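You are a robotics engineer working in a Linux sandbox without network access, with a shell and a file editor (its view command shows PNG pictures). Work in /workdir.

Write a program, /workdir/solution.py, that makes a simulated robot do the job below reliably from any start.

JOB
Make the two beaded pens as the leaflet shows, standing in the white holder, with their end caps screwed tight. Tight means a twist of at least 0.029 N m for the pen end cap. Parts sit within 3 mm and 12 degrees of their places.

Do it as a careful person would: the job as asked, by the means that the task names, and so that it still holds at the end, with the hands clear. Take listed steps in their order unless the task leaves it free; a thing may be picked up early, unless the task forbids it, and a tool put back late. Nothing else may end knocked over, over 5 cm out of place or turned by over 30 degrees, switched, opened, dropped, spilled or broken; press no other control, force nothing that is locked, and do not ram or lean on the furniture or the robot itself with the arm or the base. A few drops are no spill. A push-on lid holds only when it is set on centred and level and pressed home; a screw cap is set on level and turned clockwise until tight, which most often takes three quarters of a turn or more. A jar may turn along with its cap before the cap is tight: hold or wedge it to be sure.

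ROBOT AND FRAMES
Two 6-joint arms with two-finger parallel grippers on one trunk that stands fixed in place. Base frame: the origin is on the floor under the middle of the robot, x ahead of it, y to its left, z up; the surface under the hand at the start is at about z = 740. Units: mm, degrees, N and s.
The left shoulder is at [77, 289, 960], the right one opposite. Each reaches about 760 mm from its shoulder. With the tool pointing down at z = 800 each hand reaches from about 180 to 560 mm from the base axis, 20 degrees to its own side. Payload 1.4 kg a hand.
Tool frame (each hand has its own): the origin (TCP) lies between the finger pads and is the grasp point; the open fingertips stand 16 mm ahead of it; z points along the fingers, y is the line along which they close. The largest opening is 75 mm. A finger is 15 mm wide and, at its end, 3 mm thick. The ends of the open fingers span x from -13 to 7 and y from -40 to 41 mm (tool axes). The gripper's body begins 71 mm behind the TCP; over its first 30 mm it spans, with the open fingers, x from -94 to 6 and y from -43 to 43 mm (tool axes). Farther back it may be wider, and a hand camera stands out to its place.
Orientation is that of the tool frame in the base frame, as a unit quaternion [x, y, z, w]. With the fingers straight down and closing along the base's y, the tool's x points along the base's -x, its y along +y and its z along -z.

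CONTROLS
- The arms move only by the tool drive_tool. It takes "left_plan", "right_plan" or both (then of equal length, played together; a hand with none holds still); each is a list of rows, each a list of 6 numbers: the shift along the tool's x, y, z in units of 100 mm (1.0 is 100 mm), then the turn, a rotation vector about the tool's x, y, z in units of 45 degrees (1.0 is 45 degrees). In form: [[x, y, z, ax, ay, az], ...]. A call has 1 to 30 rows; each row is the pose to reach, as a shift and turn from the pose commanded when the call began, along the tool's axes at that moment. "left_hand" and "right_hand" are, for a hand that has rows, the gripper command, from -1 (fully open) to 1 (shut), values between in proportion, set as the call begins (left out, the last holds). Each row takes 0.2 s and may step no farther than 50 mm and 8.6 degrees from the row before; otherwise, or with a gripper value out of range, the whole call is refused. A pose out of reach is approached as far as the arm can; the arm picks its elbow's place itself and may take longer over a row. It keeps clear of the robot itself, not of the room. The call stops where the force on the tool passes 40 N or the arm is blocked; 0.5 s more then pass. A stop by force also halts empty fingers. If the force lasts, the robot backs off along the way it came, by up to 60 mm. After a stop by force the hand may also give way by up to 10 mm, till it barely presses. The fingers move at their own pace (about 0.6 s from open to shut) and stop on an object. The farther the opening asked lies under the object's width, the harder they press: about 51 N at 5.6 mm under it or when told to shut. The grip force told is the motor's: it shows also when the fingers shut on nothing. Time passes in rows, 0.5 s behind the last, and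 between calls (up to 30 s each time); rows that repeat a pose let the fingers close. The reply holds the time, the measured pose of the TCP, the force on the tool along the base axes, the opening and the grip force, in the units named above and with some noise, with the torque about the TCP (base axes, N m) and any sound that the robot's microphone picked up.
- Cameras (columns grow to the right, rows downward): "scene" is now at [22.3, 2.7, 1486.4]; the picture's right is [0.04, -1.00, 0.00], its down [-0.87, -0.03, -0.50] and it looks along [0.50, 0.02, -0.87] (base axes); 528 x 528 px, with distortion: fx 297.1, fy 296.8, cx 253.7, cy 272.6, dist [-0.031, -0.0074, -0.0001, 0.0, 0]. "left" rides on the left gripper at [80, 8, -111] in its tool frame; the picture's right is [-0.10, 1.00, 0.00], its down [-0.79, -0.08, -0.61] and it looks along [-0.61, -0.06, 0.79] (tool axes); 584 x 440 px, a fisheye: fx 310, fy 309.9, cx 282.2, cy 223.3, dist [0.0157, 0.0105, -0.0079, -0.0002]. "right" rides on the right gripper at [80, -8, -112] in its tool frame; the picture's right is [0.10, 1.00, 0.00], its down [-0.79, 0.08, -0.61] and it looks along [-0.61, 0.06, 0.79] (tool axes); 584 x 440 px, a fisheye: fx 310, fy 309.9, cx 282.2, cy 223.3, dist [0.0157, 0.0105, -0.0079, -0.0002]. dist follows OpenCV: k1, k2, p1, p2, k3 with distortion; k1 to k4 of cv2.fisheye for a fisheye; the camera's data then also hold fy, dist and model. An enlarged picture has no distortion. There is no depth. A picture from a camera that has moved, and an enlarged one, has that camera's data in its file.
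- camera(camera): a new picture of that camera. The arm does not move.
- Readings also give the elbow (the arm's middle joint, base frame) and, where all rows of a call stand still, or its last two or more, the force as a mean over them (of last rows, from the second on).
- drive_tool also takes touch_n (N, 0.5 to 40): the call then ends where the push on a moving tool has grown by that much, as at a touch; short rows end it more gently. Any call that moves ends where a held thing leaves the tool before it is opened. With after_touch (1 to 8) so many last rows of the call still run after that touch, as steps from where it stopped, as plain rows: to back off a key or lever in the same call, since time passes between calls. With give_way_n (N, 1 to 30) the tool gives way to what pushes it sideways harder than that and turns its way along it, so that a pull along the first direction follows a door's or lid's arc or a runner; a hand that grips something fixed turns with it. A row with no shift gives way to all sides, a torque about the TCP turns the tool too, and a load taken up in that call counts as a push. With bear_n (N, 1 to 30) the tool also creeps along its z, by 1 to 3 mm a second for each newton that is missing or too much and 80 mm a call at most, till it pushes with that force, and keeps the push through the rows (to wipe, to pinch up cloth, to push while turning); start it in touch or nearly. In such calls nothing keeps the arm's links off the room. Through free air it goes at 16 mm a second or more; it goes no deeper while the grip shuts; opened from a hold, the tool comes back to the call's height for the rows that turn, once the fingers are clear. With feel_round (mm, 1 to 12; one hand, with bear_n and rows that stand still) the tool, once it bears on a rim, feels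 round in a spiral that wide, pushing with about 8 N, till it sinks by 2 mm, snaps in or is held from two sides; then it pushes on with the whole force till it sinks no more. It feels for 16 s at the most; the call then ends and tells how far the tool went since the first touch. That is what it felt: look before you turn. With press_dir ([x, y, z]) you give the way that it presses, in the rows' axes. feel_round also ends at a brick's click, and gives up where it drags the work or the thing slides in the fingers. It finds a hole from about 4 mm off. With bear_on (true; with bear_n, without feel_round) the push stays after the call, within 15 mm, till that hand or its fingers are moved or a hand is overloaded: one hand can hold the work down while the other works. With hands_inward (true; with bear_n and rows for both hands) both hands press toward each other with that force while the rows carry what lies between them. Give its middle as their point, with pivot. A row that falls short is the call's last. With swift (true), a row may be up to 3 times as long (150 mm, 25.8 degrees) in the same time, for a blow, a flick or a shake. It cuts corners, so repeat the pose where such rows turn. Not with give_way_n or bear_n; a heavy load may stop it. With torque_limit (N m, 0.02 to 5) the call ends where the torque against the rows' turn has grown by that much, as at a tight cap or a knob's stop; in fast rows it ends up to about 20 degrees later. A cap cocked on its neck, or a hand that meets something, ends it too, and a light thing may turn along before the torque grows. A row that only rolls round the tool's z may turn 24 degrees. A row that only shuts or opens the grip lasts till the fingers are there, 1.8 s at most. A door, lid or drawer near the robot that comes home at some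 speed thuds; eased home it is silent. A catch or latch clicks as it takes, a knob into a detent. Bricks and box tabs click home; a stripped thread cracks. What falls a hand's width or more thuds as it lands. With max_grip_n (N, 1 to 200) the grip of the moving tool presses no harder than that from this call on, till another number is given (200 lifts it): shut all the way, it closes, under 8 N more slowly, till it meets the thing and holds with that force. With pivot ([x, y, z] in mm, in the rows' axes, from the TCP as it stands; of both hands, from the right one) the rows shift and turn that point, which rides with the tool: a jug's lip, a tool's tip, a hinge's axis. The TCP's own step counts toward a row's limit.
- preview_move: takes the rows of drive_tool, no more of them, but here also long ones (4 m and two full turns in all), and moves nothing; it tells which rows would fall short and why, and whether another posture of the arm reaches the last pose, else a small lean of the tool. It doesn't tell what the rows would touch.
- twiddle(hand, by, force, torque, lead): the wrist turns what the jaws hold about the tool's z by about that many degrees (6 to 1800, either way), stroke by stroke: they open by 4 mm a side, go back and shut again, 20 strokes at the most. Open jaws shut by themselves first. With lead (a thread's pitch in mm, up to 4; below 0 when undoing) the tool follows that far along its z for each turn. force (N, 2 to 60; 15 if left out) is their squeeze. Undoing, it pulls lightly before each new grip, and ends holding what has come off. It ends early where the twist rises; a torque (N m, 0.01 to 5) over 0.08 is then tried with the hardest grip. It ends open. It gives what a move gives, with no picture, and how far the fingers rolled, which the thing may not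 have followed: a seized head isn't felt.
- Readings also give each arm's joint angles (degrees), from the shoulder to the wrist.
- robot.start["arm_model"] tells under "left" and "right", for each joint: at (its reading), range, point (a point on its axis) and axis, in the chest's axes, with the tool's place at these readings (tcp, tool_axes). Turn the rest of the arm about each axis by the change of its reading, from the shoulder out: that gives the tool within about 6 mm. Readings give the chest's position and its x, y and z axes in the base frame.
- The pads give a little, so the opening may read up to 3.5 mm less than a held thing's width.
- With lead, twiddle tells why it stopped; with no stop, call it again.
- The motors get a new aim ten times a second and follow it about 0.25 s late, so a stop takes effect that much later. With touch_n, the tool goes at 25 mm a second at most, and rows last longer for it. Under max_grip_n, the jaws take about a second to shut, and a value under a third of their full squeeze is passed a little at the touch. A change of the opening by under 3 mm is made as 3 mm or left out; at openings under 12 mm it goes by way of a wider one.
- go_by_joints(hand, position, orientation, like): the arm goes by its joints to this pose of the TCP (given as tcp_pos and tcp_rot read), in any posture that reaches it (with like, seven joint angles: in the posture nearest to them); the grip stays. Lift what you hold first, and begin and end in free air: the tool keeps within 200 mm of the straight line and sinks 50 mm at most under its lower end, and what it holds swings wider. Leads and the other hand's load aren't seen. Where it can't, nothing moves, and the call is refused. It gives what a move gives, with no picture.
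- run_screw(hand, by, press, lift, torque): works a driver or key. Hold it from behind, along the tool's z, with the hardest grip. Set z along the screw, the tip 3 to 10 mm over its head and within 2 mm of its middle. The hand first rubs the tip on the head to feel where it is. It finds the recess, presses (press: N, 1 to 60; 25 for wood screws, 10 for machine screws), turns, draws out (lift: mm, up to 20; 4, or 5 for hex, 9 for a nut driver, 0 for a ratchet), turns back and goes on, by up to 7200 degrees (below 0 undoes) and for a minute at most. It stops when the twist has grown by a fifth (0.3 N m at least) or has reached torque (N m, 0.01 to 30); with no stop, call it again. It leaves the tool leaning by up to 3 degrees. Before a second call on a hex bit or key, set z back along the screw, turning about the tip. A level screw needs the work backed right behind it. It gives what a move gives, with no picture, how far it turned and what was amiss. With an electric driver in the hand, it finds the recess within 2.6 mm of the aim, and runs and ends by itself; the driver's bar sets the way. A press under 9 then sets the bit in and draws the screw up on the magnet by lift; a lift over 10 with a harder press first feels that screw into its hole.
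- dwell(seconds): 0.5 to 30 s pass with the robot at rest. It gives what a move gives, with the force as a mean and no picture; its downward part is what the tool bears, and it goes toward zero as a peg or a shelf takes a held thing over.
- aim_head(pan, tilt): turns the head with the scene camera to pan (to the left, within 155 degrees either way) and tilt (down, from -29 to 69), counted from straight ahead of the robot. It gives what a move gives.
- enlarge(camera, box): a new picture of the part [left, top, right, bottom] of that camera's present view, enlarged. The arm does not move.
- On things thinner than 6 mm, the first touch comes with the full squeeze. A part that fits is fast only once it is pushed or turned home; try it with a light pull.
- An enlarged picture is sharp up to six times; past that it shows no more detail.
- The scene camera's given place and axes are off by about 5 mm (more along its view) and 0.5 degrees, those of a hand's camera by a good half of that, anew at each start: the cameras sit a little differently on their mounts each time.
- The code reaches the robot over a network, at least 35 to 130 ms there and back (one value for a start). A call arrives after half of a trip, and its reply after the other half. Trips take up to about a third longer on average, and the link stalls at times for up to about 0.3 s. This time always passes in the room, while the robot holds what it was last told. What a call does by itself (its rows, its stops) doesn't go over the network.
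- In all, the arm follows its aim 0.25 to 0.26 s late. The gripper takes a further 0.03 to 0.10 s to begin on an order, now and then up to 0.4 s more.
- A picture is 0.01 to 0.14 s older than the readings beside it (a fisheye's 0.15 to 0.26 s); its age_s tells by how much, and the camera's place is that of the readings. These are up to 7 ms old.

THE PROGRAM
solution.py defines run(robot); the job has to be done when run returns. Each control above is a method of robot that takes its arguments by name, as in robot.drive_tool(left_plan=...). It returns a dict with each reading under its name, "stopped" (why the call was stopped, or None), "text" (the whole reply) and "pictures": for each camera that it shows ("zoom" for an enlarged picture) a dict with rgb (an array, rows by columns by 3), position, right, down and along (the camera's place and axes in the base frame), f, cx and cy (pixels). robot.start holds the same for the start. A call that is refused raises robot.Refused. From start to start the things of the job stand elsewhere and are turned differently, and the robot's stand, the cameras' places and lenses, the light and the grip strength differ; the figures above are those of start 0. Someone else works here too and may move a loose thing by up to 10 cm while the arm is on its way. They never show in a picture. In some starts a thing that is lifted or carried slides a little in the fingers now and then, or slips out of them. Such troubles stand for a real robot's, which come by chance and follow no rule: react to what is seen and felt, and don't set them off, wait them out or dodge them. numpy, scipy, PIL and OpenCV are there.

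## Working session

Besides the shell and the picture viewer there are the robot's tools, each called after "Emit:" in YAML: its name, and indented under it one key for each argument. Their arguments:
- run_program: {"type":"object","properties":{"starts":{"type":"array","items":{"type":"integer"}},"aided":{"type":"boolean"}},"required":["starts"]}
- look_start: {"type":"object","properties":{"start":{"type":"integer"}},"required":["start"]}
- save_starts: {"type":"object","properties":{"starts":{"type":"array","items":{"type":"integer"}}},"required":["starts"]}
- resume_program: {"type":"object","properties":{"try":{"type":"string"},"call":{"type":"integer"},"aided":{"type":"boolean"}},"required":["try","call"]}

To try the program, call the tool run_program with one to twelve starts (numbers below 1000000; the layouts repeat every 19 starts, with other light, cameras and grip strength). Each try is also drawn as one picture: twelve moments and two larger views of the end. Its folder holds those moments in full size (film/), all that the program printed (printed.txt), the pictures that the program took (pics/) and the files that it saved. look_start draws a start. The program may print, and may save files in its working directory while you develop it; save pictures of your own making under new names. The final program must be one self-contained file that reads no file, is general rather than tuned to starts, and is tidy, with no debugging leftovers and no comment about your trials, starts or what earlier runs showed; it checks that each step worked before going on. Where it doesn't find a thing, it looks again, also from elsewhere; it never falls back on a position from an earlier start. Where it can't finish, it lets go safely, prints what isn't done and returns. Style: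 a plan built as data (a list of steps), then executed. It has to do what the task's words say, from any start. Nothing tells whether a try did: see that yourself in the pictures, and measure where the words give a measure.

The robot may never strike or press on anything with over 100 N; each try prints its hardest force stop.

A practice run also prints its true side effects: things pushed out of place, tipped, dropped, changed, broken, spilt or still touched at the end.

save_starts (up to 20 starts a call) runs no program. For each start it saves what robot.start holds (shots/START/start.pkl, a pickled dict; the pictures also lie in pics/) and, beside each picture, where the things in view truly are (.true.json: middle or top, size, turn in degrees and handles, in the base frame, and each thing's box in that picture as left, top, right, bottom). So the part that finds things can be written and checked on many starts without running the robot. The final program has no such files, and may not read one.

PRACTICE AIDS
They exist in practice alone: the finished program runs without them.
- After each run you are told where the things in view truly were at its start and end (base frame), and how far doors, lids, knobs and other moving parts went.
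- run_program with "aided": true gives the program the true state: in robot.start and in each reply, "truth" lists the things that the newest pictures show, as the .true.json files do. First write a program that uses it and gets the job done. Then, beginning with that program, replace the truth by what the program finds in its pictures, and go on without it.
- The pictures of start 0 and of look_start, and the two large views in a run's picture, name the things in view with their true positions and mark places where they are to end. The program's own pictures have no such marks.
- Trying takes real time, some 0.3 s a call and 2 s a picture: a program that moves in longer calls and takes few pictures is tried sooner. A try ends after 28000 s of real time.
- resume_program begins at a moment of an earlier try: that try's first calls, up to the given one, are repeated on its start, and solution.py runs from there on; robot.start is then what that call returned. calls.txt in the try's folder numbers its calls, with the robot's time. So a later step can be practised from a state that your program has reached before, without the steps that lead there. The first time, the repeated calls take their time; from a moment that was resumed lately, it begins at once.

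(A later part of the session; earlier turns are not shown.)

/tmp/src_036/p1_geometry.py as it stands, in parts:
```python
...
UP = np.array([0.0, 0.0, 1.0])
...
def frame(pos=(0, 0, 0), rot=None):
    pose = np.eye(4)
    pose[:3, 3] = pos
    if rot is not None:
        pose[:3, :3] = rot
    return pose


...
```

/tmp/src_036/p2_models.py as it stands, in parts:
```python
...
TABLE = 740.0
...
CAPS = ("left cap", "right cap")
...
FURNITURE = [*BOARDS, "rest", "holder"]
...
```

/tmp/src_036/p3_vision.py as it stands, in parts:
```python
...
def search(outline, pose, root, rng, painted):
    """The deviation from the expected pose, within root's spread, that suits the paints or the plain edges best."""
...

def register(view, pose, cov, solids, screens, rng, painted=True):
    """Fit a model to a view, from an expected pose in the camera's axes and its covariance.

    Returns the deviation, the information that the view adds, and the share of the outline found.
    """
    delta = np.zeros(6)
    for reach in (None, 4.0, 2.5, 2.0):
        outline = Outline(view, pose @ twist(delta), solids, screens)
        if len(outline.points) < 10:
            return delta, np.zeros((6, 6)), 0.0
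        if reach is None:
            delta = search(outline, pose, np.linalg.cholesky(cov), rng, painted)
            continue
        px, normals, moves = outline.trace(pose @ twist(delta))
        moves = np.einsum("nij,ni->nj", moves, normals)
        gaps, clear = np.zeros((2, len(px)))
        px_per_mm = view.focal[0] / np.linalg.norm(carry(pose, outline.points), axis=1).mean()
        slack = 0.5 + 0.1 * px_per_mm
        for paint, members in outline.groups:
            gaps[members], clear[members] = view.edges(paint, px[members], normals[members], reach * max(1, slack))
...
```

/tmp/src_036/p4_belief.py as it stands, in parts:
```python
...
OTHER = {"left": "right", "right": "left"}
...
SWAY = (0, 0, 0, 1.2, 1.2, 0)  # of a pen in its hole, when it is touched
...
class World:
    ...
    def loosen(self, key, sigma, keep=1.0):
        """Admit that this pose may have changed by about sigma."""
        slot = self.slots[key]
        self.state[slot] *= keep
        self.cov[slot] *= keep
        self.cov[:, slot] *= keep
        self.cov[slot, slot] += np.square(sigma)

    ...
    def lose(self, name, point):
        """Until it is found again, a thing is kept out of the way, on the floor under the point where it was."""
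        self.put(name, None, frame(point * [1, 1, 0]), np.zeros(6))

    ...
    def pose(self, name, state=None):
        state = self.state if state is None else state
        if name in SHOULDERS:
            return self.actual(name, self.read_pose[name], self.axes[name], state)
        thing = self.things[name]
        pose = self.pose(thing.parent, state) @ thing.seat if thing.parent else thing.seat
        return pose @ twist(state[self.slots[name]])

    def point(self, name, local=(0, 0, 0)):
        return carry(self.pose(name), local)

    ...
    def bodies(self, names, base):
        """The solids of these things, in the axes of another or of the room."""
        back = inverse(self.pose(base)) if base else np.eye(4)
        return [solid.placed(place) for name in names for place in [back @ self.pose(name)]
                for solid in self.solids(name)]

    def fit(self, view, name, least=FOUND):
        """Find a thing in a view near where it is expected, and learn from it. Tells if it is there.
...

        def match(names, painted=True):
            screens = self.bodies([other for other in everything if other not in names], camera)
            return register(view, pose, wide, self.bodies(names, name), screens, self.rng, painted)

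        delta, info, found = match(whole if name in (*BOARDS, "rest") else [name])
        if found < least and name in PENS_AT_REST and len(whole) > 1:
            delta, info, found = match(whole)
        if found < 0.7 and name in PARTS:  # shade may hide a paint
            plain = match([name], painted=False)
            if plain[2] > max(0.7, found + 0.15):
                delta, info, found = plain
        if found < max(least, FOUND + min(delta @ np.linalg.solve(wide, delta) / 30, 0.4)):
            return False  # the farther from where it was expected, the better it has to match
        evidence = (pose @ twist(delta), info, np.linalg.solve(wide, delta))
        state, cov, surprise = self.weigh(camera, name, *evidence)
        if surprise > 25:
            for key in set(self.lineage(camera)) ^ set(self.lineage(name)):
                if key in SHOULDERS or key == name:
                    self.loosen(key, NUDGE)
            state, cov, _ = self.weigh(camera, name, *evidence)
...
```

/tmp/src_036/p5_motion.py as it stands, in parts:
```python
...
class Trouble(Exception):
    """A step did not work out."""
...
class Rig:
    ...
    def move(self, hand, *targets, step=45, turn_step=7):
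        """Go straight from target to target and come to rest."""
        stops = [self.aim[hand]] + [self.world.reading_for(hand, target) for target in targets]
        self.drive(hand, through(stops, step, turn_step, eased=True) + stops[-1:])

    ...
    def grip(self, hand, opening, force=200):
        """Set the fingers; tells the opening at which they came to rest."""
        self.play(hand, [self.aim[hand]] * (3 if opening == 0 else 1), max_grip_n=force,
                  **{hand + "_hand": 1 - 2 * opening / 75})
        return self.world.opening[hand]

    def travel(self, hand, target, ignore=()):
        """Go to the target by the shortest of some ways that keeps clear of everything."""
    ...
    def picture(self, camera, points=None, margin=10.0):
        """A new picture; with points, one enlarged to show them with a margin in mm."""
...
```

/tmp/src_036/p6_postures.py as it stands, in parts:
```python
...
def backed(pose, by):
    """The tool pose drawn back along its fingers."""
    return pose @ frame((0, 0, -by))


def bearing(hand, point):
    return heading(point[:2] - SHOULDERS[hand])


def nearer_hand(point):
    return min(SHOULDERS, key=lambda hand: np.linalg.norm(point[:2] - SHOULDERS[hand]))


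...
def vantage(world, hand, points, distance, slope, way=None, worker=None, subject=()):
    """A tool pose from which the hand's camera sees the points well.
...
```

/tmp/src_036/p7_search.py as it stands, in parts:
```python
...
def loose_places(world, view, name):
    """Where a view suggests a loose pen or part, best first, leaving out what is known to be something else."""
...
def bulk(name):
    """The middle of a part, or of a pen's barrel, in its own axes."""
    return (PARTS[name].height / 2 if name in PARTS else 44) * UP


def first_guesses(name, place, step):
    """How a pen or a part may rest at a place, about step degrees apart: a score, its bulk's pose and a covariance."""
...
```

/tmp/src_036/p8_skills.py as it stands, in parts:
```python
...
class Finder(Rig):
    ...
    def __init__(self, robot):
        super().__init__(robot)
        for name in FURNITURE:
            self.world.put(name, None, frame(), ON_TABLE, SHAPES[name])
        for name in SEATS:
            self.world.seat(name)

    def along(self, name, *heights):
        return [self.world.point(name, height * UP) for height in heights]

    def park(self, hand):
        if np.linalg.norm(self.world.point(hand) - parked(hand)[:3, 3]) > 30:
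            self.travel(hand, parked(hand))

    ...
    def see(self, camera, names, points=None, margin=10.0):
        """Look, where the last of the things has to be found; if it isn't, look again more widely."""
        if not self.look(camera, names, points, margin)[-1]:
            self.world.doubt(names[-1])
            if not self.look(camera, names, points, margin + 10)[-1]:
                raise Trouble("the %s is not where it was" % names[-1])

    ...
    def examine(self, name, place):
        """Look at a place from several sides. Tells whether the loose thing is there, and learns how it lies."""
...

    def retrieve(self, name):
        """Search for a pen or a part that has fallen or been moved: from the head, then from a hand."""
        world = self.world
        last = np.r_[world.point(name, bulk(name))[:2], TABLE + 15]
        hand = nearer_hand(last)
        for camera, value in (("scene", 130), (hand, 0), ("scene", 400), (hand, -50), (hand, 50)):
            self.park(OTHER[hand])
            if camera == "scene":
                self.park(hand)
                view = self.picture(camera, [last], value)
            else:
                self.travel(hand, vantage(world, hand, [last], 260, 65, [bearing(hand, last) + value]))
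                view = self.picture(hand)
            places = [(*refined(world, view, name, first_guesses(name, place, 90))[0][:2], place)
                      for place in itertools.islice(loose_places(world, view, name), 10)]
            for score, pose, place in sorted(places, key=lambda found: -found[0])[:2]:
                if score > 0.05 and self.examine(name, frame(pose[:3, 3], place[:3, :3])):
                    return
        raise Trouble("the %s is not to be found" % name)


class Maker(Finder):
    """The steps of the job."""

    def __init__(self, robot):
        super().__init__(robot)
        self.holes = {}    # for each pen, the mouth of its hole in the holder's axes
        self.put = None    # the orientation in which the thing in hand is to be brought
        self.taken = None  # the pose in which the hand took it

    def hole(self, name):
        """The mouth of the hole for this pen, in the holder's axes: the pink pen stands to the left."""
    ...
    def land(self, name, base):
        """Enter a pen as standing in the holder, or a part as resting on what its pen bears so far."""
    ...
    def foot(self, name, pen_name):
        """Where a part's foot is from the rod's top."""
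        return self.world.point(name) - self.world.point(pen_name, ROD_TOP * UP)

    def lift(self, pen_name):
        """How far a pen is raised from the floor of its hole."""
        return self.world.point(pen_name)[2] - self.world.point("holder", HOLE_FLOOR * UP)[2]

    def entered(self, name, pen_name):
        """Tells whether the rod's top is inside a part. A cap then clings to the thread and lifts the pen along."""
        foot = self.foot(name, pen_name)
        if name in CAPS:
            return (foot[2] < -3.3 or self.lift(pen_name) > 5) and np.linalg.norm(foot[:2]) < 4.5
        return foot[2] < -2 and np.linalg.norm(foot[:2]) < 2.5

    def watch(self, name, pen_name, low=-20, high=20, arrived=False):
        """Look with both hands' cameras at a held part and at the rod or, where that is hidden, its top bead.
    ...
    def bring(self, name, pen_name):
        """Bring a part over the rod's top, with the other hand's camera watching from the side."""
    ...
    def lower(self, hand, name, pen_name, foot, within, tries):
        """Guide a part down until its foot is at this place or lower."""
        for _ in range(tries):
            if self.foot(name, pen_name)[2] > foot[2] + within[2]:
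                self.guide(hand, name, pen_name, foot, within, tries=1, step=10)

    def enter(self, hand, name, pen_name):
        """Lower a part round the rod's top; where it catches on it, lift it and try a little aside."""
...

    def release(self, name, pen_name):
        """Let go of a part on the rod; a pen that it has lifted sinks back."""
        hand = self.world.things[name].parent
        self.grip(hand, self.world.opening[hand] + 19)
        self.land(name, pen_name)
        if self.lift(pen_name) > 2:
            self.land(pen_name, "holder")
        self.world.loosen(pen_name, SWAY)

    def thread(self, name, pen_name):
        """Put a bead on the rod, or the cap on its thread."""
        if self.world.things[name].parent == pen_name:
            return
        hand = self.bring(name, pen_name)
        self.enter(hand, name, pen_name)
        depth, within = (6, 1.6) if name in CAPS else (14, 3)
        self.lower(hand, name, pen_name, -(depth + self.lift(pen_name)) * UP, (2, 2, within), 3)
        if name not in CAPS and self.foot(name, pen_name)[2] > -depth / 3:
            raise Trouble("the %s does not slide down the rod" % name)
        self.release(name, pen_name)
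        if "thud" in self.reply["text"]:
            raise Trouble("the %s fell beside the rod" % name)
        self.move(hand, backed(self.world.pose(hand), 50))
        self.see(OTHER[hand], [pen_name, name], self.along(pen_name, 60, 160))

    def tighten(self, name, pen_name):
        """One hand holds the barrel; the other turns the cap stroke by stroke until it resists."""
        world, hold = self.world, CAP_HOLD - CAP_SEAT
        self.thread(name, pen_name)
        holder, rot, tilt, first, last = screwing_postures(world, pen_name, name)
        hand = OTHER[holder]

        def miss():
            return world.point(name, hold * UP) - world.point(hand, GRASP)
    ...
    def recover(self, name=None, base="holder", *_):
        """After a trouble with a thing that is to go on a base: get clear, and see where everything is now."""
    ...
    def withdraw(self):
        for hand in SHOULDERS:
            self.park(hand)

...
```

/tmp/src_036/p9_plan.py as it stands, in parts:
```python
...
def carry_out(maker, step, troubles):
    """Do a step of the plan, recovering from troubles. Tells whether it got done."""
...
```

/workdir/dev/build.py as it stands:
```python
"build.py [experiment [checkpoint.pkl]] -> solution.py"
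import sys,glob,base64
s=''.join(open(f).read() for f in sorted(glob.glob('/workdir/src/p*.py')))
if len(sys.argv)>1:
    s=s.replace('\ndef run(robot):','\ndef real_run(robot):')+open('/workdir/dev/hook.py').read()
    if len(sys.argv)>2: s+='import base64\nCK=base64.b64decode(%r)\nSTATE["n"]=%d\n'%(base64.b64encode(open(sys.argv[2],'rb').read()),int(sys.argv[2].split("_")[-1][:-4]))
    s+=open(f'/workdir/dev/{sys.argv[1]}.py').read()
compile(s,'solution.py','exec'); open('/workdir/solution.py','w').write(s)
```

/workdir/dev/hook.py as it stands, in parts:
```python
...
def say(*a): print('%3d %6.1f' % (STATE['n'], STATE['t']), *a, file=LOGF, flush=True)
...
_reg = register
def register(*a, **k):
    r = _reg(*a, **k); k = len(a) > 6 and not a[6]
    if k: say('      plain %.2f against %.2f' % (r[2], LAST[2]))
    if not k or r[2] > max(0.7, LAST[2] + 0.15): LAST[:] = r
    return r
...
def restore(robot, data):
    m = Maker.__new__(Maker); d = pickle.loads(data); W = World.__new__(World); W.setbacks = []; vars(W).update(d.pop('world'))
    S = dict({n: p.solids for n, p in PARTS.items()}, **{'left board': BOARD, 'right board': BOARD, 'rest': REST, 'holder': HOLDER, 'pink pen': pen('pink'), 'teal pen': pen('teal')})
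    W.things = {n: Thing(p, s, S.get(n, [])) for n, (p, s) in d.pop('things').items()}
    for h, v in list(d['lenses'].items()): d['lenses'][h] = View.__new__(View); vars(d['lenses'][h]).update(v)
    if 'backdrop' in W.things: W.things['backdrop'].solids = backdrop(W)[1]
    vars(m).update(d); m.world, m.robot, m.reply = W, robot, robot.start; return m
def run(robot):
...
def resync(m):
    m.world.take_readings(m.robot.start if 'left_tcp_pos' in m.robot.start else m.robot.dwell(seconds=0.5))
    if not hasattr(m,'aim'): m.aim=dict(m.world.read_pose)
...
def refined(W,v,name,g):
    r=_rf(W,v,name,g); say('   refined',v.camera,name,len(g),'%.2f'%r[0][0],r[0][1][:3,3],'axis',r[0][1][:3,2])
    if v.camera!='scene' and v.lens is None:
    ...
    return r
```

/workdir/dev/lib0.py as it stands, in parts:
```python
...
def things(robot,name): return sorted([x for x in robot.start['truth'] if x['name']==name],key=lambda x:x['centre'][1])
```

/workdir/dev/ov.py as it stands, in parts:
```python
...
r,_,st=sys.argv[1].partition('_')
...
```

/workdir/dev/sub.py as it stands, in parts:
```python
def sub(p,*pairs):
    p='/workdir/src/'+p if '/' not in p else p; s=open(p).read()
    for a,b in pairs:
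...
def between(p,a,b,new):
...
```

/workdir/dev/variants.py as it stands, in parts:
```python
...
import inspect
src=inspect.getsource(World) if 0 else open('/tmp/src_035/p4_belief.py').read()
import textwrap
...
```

```bash
cd /workdir; python3 - <<'EOF'
exec(open('/workdir/dev/sub.py').read())
sub('p3_vision.py',
("def register(view, pose, cov, solids, screens, rng, painted=True):","def register(view, pose, cov, solids, screens, rng, painted=True, scope=1.0):"),
('''    """Fit a model to a view, from an expected pose in the camera's axes and its covariance.
''','''    """Fit a model to a view, from an expected pose in the camera's axes and its covariance; scope narrows the search.
'''),
("search(outline, pose, np.linalg.cholesky(cov), rng, painted)","search(outline, pose, scope * np.linalg.cholesky(cov), rng, painted)"))
sub('p4_belief.py',
('''        def match(names, painted=True):
            screens = self.bodies([other for other in everything if other not in names], camera)
            return register(view, pose, wide, self.bodies(names, name), screens, self.rng, painted)
''','''        def remoteness(deviation):
            return deviation @ np.linalg.solve(wide, deviation)

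        def match(names, painted=True):
            screens = self.bodies([other for other in everything if other not in names], camera)
            task = (view, pose, wide, self.bodies(names, name), screens, self.rng, painted)
            fits = [register(*task)]
            if remoteness(fits[0][0]) > 1:  # it may be something alike in the background
                fits.append(register(*task, scope=0.35))
            return max(fits, key=lambda fit: fit[2] - remoteness(fit[0]) / 80)
'''),
("FOUND + min(delta @ np.linalg.solve(wide, delta) / 30, 0.4)","FOUND + min(remoteness(delta) / 30, 0.4)"))
between('p8_skills.py','    def release(self','    def tighten(self','''    def release(self, name, pen_name):
        """Let go of a part on the rod; a pen that it has lifted sinks back."""
        hand = self.world.things[name].parent
        self.grip(hand, self.world.opening[hand] + 19)
        self.land(name, pen_name)
        if self.lift(pen_name) > 2:
            self.land(pen_name, "holder")
        self.world.loosen(pen_name, SWAY)

    def thread(self, name, pen_name):
        """Put a bead on the rod, or the cap on its thread."""
        world = self.world
        if world.things[name].parent == pen_name:
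            return
        hand = self.bring(name, pen_name)
        self.enter(hand, name, pen_name)
        depth, within = (6, 1.6) if name in CAPS else (14, 3)
        self.lower(hand, name, pen_name, -(depth + self.lift(pen_name)) * UP, (2, 2, within), 3)
        if name not in CAPS:
            world.loosen(pen_name, SWAY)
            self.watch(name, pen_name, -110, 15)
            if not self.entered(name, pen_name) or self.foot(name, pen_name)[2] > -depth / 3:
                raise Trouble("the %s does not slide down the rod" % name)
        self.release(name, pen_name)
        heard = self.reply["text"]
        self.move(hand, backed(world.pose(hand), 50))
        if "thud" in heard + self.reply["text"]:
            raise Trouble("the %s fell beside the rod" % name)
        self.see(OTHER[hand], [pen_name, name], self.along(pen_name, 60, 160))

''')
s=open('dev/hook.py').read()
s=s.replace('''    r = _reg(*a, **k); k = len(a) > 6 and not a[6]
''','''    r = _reg(*a, **k); m2 = lambda r: r[0] @ np.linalg.solve(a[2], r[0])
    if 'scope' in k:
        w = STATE['wide']; better = r[2] - m2(r) / 80 > w[2] - m2(w) / 80
        if better and r[2] > w[2] + 0.05: say('      narrow %.2f m2 %.1f against %.2f m2 %.1f' % (r[2], m2(r), w[2], m2(w)))
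        if not better: return r
    STATE['wide'] = r; k = len(a) > 6 and not a[6]
''')
open('dev/hook.py','w').write(s)
EOF
python3 dev/build.py x8; python3 dev/ov.py 36_157 117-160 5 320; sed -n '/115  142.7 == inspect/,/TROUBLE/p' runs/036_start157/log.txt | grep -v "play\|==" | cut -c1-150 | head -90
```

```text
117  150.1    fit left left OK 0.48 [ 0.62  0.06 -0.42 -0.03 -0.02  0.1 ]
117  150.1    fit left holder OK 0.90 [ 1.38 -1.7   0.75  0.01 -0.24 -0.2 ]
118  150.1    fit left pink pen OK 0.96 [ 0.55  0.05 -0.29 -0.07  0.05  0.01]
118  150.1       plain 0.08 against 0.08
118  150.1    fit left white round FAIL 0.08 [ 0.21 -0.2   0.4   0.15  0.13  3.13]
120  155.0    fit left left OK 0.71 [ 0.64  0.04 -0.48  0.02  0.    0.04]
120  155.0    fit left holder OK 1.00 [-0.43 -1.91 -0.47 -0.47 -0.14  0.39]
121  155.0    fit left pink pen OK 0.97 [-0.4   0.3   0.18 -0.06 -0.17 -0.04]
121  155.0       plain 0.02 against 0.00
121  155.0    fit left white round FAIL 0.00 [ 0.01  0.02  0.07 -0.02  0.01  0.53]
123  159.0    refined scene white round 1 0.05 [363.38  62.08 757.16] axis [-0. -0.  1.]
123  159.0    refined scene white round 1 0.05 [468.63  98.4  786.97] axis [0. 0. 1.]
123  159.0    refined scene white round 1 -0.20 [613.52  95.9  745.3 ] axis [-0. -0.  1.]
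123  159.0    refined scene white round 1 -0.06 [368.5   62.23 752.14] axis [-0.  0.  1.]
123  159.0    refined scene white round 1 0.02 [396.29  -4.63 752.96] axis [ 0. -0.  1.]
123  159.0    refined scene white round 1 -0.15 [608.37 230.35 751.39] axis [ 0. -0.  1.]
123  159.0    refined scene white round 1 -0.25 [608.04 141.26 744.56] axis [0. 0. 1.]
123  159.0    refined scene white round 1 -0.45 [622.83  71.79 750.06] axis [-0.  0.  1.]
123  159.0    refined scene white round 1 0.07 [399.06  11.14 753.02] axis [ 0. -0.  1.]
123  159.0    refined scene white round 1 -0.32 [605.52 169.53 744.63] axis [ 0. -0.  1.]
125  168.7    fit left left OK 0.79 [ 0.54  0.04 -0.56  0.03 -0.02  0.02]
125  168.7    fit left rest OK 0.74 [ 3.79 -2.27  0.45  0.61 -0.49  0.01]
126  168.7    refined left white round 1 -0.03 [395.91   4.49 754.48] axis [0. 0. 1.]
128  175.4    fit left left OK 0.72 [ 0.5   0.05 -0.42  0.    0.02  0.05]
128  175.4    fit left rest OK 0.66 [-0.22  3.05 -1.34  0.06 -0.31  0.25]
129  175.4    refined left white round 1 -0.24 [361.19  55.87 758.08] axis [-0.  0.  1.]
131  182.6    refined left white round 1 -0.15 [476.1  239.8  758.53] axis [0. 0. 1.]
131  182.6    refined left white round 1 -0.44 [587.31 380.34 750.68] axis [-0.02 -0.    1.  ]
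131  182.6    refined left white round 1 -0.44 [252. -54. 747.] axis [0. 0. 1.]
131  182.6    refined left white round 1 -0.01 [534.14 246.13 755.88] axis [-0.  0.  1.]
131  182.6    refined left white round 1 0.06 [342.26   6.74 755.23] axis [ 0. -0.  1.]
131  182.6    refined left white round 1 -0.45 [523.12 369.49 763.46] axis [-0.  0.  1.]
131  182.6    refined left white round 1 -0.22 [527.79 243.95 758.5 ] axis [-0.  0.  1.]
131  182.6    refined left white round 1 -0.23 [499.48 242.38 752.64] axis [-0. -0.  1.]
131  182.6    refined left white round 1 -0.08 [501.65 352.83 764.97] axis [ 0. -0.  1.]
131  182.6    refined left white round 1 -0.23 [488.36 240.17 758.75] axis [0. 0. 1.]
133  190.8    fit left left OK 0.79 [ 0.46  0.04 -0.53  0.04 -0.03  0.  ]
133  190.8    fit left rest OK 0.68 [ 1.61  0.76 -0.62  0.19 -0.55  0.  ]
134  190.8    refined left white round 1 -0.23 [341.95   9.73 754.13] axis [-0.  0.  1.]
136  195.5    refined scene white round 1 -0.18 [ 269.08 -269.78  747.56] axis [0. 0. 1.]
136  195.5    refined scene white round 1 -0.45 [256.96 422.5  749.73] axis [-0.  0.  1.]
136  195.5    refined scene white round 1 0.02 [257.16 321.46 745.61] axis [-0.  0.  1.]
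136  195.5    refined scene white round 1 -0.10 [256.85 405.39 745.21] axis [-0.  0.  1.]
136  195.5    refined scene white round 1 -0.19 [262.69 291.3  747.56] axis [ 0. -0.  1.]
136  195.5    refined scene white round 1 -0.05 [ 423.1  -268.47  758.57] axis [-0.  0.  1.]
136  195.5    refined scene white round 1 0.20 [324.95 -54.74 753.87] axis [-0.  0.  1.]
136  195.5    refined scene white round 1 -0.33 [258.17 277.94 745.65] axis [-0.  0.  1.]
136  195.5    refined scene white round 1 -0.19 [338.24  40.96 753.58] axis [0. 0. 1.]
136  195.5    refined scene white round 1 -0.14 [262.27 251.8  748.29] axis [-0.  0.  1.]
138  200.4    fit right right OK 0.81 [-0.02  0.02  0.05 -0.    0.04 -0.01]
138  200.4    fit right rest OK 0.68 [-1.21  1.42  0.45  0.6  -0.5   0.63]
139  200.4    refined right white round 1 -0.22 [329.97 -60.72 753.47] axis [-0.  0.  1.]
142  212.8    refined left white round 1 -0.44 [ 210. -474.  747.] axis [0. 0. 1.]
142  212.8    refined left white round 1 -0.03 [561.76  -6.36 786.24] axis [-0.  0.  1.]
142  212.8    refined left white round 1 -0.11 [230.28 147.26 744.23] axis [ 0. -0.  1.]
142  212.8    refined left white round 1 0.09 [505.01 -23.38 783.35] axis [0. 0. 1.]
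142  212.8    refined left white round 1 -0.04 [220.04  33.88 750.2 ] axis [-0. -0.  1.]
142  212.8    refined left white round 1 -0.45 [237. 180. 747.] axis [0. 0. 1.]
142  212.8    refined left white round 1 0.04 [ 185.94 -141.68  751.89] axis [-0.  0.  1.]
142  212.8    refined left white round 1 0.05 [358.2   77.69 758.22] axis [ 0. -0.  1.]
142  212.8    refined left white round 1 -0.08 [188.49  13.27 745.52] axis [0. 0. 1.]
142  212.8    refined left white round 1 -0.22 [604.87 154.89 744.21] axis [-0. -0.  1.]
145  226.2    fit right right OK 0.79 [ 0.01  0.02  0.04 -0.08  0.03  0.02]
145  226.2    fit right holder OK 0.98 [-1.21  1.15  2.24 -0.23  0.09  0.13]
146  226.2    refined right white round 1 -0.36 [507.26 -26.17 784.27] axis [ 0. -0.  1.]
149  234.9    fit left left OK 0.72 [ 0.36  0.06 -0.4  -0.01 -0.03  0.05]
149  234.9    fit left rest OK 0.69 [ 2.24 -0.26 -0.35 -0.41 -1.16 -0.43]
150  234.9    refined left white round 1 -0.25 [351.91  77.26 761.46] axis [-0. -0.  1.]
152  241.9    refined left white round 1 -0.14 [ 421.1  -175.97  759.6 ] axis [-0. -0.  1.]
152  241.9    refined left white round 1 -0.02 [410.84  27.69 752.43] axis [-0. -0.  1.]
152  241.9    refined left white round 1 -0.44 [534. 528. 747.] axis [0. 0. 1.]
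152  241.9    refined left white round 1 0.10 [459.94 379.84 764.89] axis [ 0. -0.  1.]
152  241.9    refined left white round 1 0.05 [ 420.24 -154.62  760.65] axis [ 0. -0.  1.]
152  241.9    refined left white round 1 -0.03 [608.88 532.92 751.17] axis [ 0. -0.  1.]
152  241.9    refined left white round 1 0.08 [587.47 535.46 747.73] axis [ 0. -0.  1.]
152  241.9    refined left white round 1 -0.09 [544.05 532.43 748.45] axis [ 0. -0.  1.]
152  241.9    refined left white round 1 -0.14 [557.79 532.26 749.91] axis [-0.  0.  1.]
152  241.9    refined left white round 1 -0.07 [ 431.6  -118.54  767.52] axis [ 0. -0.  1.]
154  251.2    fit left left OK 0.80 [ 0.45  0.04 -0.56  0.04 -0.01 -0.02]
154  251.2    fit left left board OK 0.84 [-4.18 -4.91 -2.22 -0.24  0.32  0.18]
155  251.2    refined left white round 1 -0.25 [464.13 389.06 769.73] axis [0. 0. 1.]
157  254.2    fit left left OK 0.80 [ 0.44  0.06 -0.63 -0.01 -0.01  0.02]
157  254.2    fit left left board OK 1.00 [-2.24 -1.3  -1.6  -0.12  0.4  -0.05]
158  254.2    refined left white round 1 -0.25 [584.79 547.23 750.27] axis [0. 0. 1.]
158  254.2 TROUBLE the white round is not to be found
```

```bash
cd /workdir; python3 - <<'EOF'
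exec(open('/workdir/dev/sub.py').read())
between('p8_skills.py','    def retrieve(self','class Maker(','''    def retrieve(self, name):
        """Search for a pen or a part that has fallen or been moved: from the head, then from a hand."""
        world = self.world
        last = np.r_[world.point(name, bulk(name))[:2], TABLE + 15]
        hand = nearer_hand(last)

        def promise(score, pose):
            """Places far from the last known one, or already examined in vain, count for less."""
            apart = np.linalg.norm(np.array([last, *self.searched])[:, :2] - pose[:2, 3], axis=1)
            return score - min(apart[0] / 1000, 0.15) - 0.12 * (apart[1:] < 15).sum()

        for camera, value in (("scene", 130), (hand, 0), ("scene", 400), (hand, -50), (hand, 50)):
            self.park(OTHER[hand])
            if camera == "scene":
                self.park(hand)
                view = self.picture(camera, [last], value)
            else:
                self.travel(hand, vantage(world, hand, [last], 260, 65, [bearing(hand, last) + value]))
                view = self.picture(hand)
            places = [(promise(score, pose), frame(pose[:3, 3], place[:3, :3]))
                      for place in itertools.islice(loose_places(world, view, name), 10)
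                      for score, pose, _ in refined(world, view, name, first_guesses(name, place, 90))[:1]]
            for merit, place in sorted(places, key=lambda found: -found[0])[:2]:
                if merit > -0.1:
                    if self.examine(name, place):
                        return self.searched.clear()
                    self.searched.append(place[:3, 3])
        raise Trouble("the %s is not to be found" % name)


''')
sub('p8_skills.py',('''        super().__init__(robot)
        for name in FURNITURE:''','''        super().__init__(robot)
        self.searched = []  # places at which a lost thing was looked for in vain
        for name in FURNITURE:'''))
s=open('dev/hook.py').read()
s=s.replace("vars(m).update(d); m.world","m.searched = []; vars(m).update(d); m.world")
open('dev/hook.py','w').write(s)
EOF
python3 dev/build.py x8; cat dev/x12.py; cat dev/x8.py; grep -n "^10[0-9] " runs/036_start157/calls.txt | cut -c1-100 || head -3 runs/036_start157/calls.txt
```

```text
def main(robot):
    m=restore(robot,CK); W=m.world; resync(m); name,pn='left cap','pink pen'
    hand=m.bring(name,pn); m.enter(hand,name,pn)
    m.guide(hand,name,pn,-6*UP,(2,2,1.6),tries=3); say('NOW CLINGING')
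    m.bring=lambda *a: hand
    m.nudge(hand,6*UP)
    m.thread(name,pn); del m.bring
    tell('end')
    m.withdraw()
def main(robot): real_run(robot)
100:100 128.4 s drive_tool
101:101 129.6 s drive_tool
102:102 129.8 s enlarge
103:103 130.2 s enlarge
104:104 131.3 s drive_tool
105:105 132.1 s drive_tool
106:106 135.2 s drive_tool
107:107 140.7 s drive_tool
108:108 141.6 s drive_tool
109:109 142.7 s aim_head
```

```bash
cd /workdir; cat > dev/x14.py <<'EOF'
def main(robot):
    m=restore(robot,CK); W=m.world; resync(m); m.aim=dict(W.read_pose); STATE['n']=103
    W.lose('white round',W.point('pink pen'))
    m.recover()
    print(carry_out(m,('thread','white round','pink pen'),(Trouble,robot.Refused)))
    m.withdraw()
EOF
python3 dev/build.py x14 runs/036_start157/ck_062.pkl
```

```text
(no output)
```

Emit:
resume_program:
  try: "runs/036_start157"
  call: 103
  aided: true

```text
start 157: the program ran to its end; ended at 319 s after 95 calls; force stops 0; side effects: none; picture: runs/037_start157/film.png
truly, at the start (base frame, mm): pen holder middle [509.0, 40.0, 760.0], turned 113.0 degrees; beadable pen middle [356.0, -1.0, 764.0], turned -101.0 degrees; round bead middle [534.0, 322.0, 769.0], turned -91.0 degrees; faceted bead middle [455.0, -262.0, 769.0], turned -89.0 degrees; flower bead middle [473.0, 268.0, 774.0], turned -91.0 degrees; round bead middle [512.0, -150.0, 769.0], turned -89.0 degrees; beadable pen middle [399.0, -9.0, 764.0], turned -101.0 degrees; round bead middle [515.0, -260.0, 769.0], turned -89.0 degrees; star bead middle [452.0, -152.0, 774.0], turned -89.0 degrees; faceted bead middle [533.0, 267.0, 769.0], turned -91.0 degrees; round bead middle [475.0, 378.0, 769.0], turned -91.0 degrees; pen end cap middle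 [474.0, 323.0, 769.0], turned -91.0 degrees; pen end cap middle [513.0, -205.0, 769.0], turned -89.0 degrees; pen rest middle [378.0, -2.0, 752.0], turned -101.0 degrees; short divider middle [390.0, -670.0, 764.0], turned -90.0 degrees; long divider middle [430.0, -670.0, 764.0], turned -90.0 degrees
truly, at the end (base frame, mm): pen holder middle [509.0, 40.0, 760.0], turned 113.0 degrees; beadable pen middle [494.0, 76.0, 822.0], turned -40.0 degrees; round bead middle [494.0, 76.0, 833.0], turned -161.0 degrees; faceted bead middle [455.0, -262.0, 769.0], turned -89.0 degrees; flower bead middle [473.0, 269.0, 774.0], turned -91.0 degrees; round bead middle [512.0, -150.0, 769.0], turned -89.0 degrees; beadable pen middle [399.0, -9.0, 764.0], turned 94.0 degrees; round bead middle [515.0, -260.0, 769.0], turned -89.0 degrees; star bead middle [452.0, -152.0, 774.0], turned -89.0 degrees; faceted bead middle [533.0, 267.0, 769.0], turned -91.0 degrees; round bead middle [475.0, 378.0, 769.0], turned -91.0 degrees; pen end cap middle [474.0, 323.0, 769.0], turned -91.0 degrees; pen end cap middle [513.0, -205.0, 769.0], turned -89.0 degrees; heart bead middle [453.0, -207.0, 774.0], turned -89.0 degrees; cube bead middle [535.0, 377.0, 768.0], turned -91.0 degrees; pin board middle [504.0, 322.0, 754.0], turned -91.0 degrees
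True
```

```bash
cd /workdir; grep "WATCHED\|TROUBLE\|== examine\|narrow" runs/037_start157/log.txt | cut -c1-120; python3 dev/build.py x8; rm -rf /tmp/src_038; cp -r src /tmp/src_038
```

```text
115  141.8 == examine white round
118  149.8 == examine white round
125  174.7 == examine white round
128  183.0 == examine white round
133  196.9 == examine white round
136  201.7 == examine white round
142  217.4 == examine white round
146  230.6 == examine white round
153  251.0 == examine white round
182  298.5 WATCHED [-1.15  1.21 17.6 ] lean 0.3 lift -0.2
186  302.3 WATCHED [-0.18 -0.51  4.07] lean 0.4 lift -0.2
189  304.4 WATCHED [ 0.14 -0.65 -4.18] lean 0.5 lift -0.2
192  306.5 WATCHED [  0.1   -0.08 -12.33] lean 0.5 lift -0.2
```

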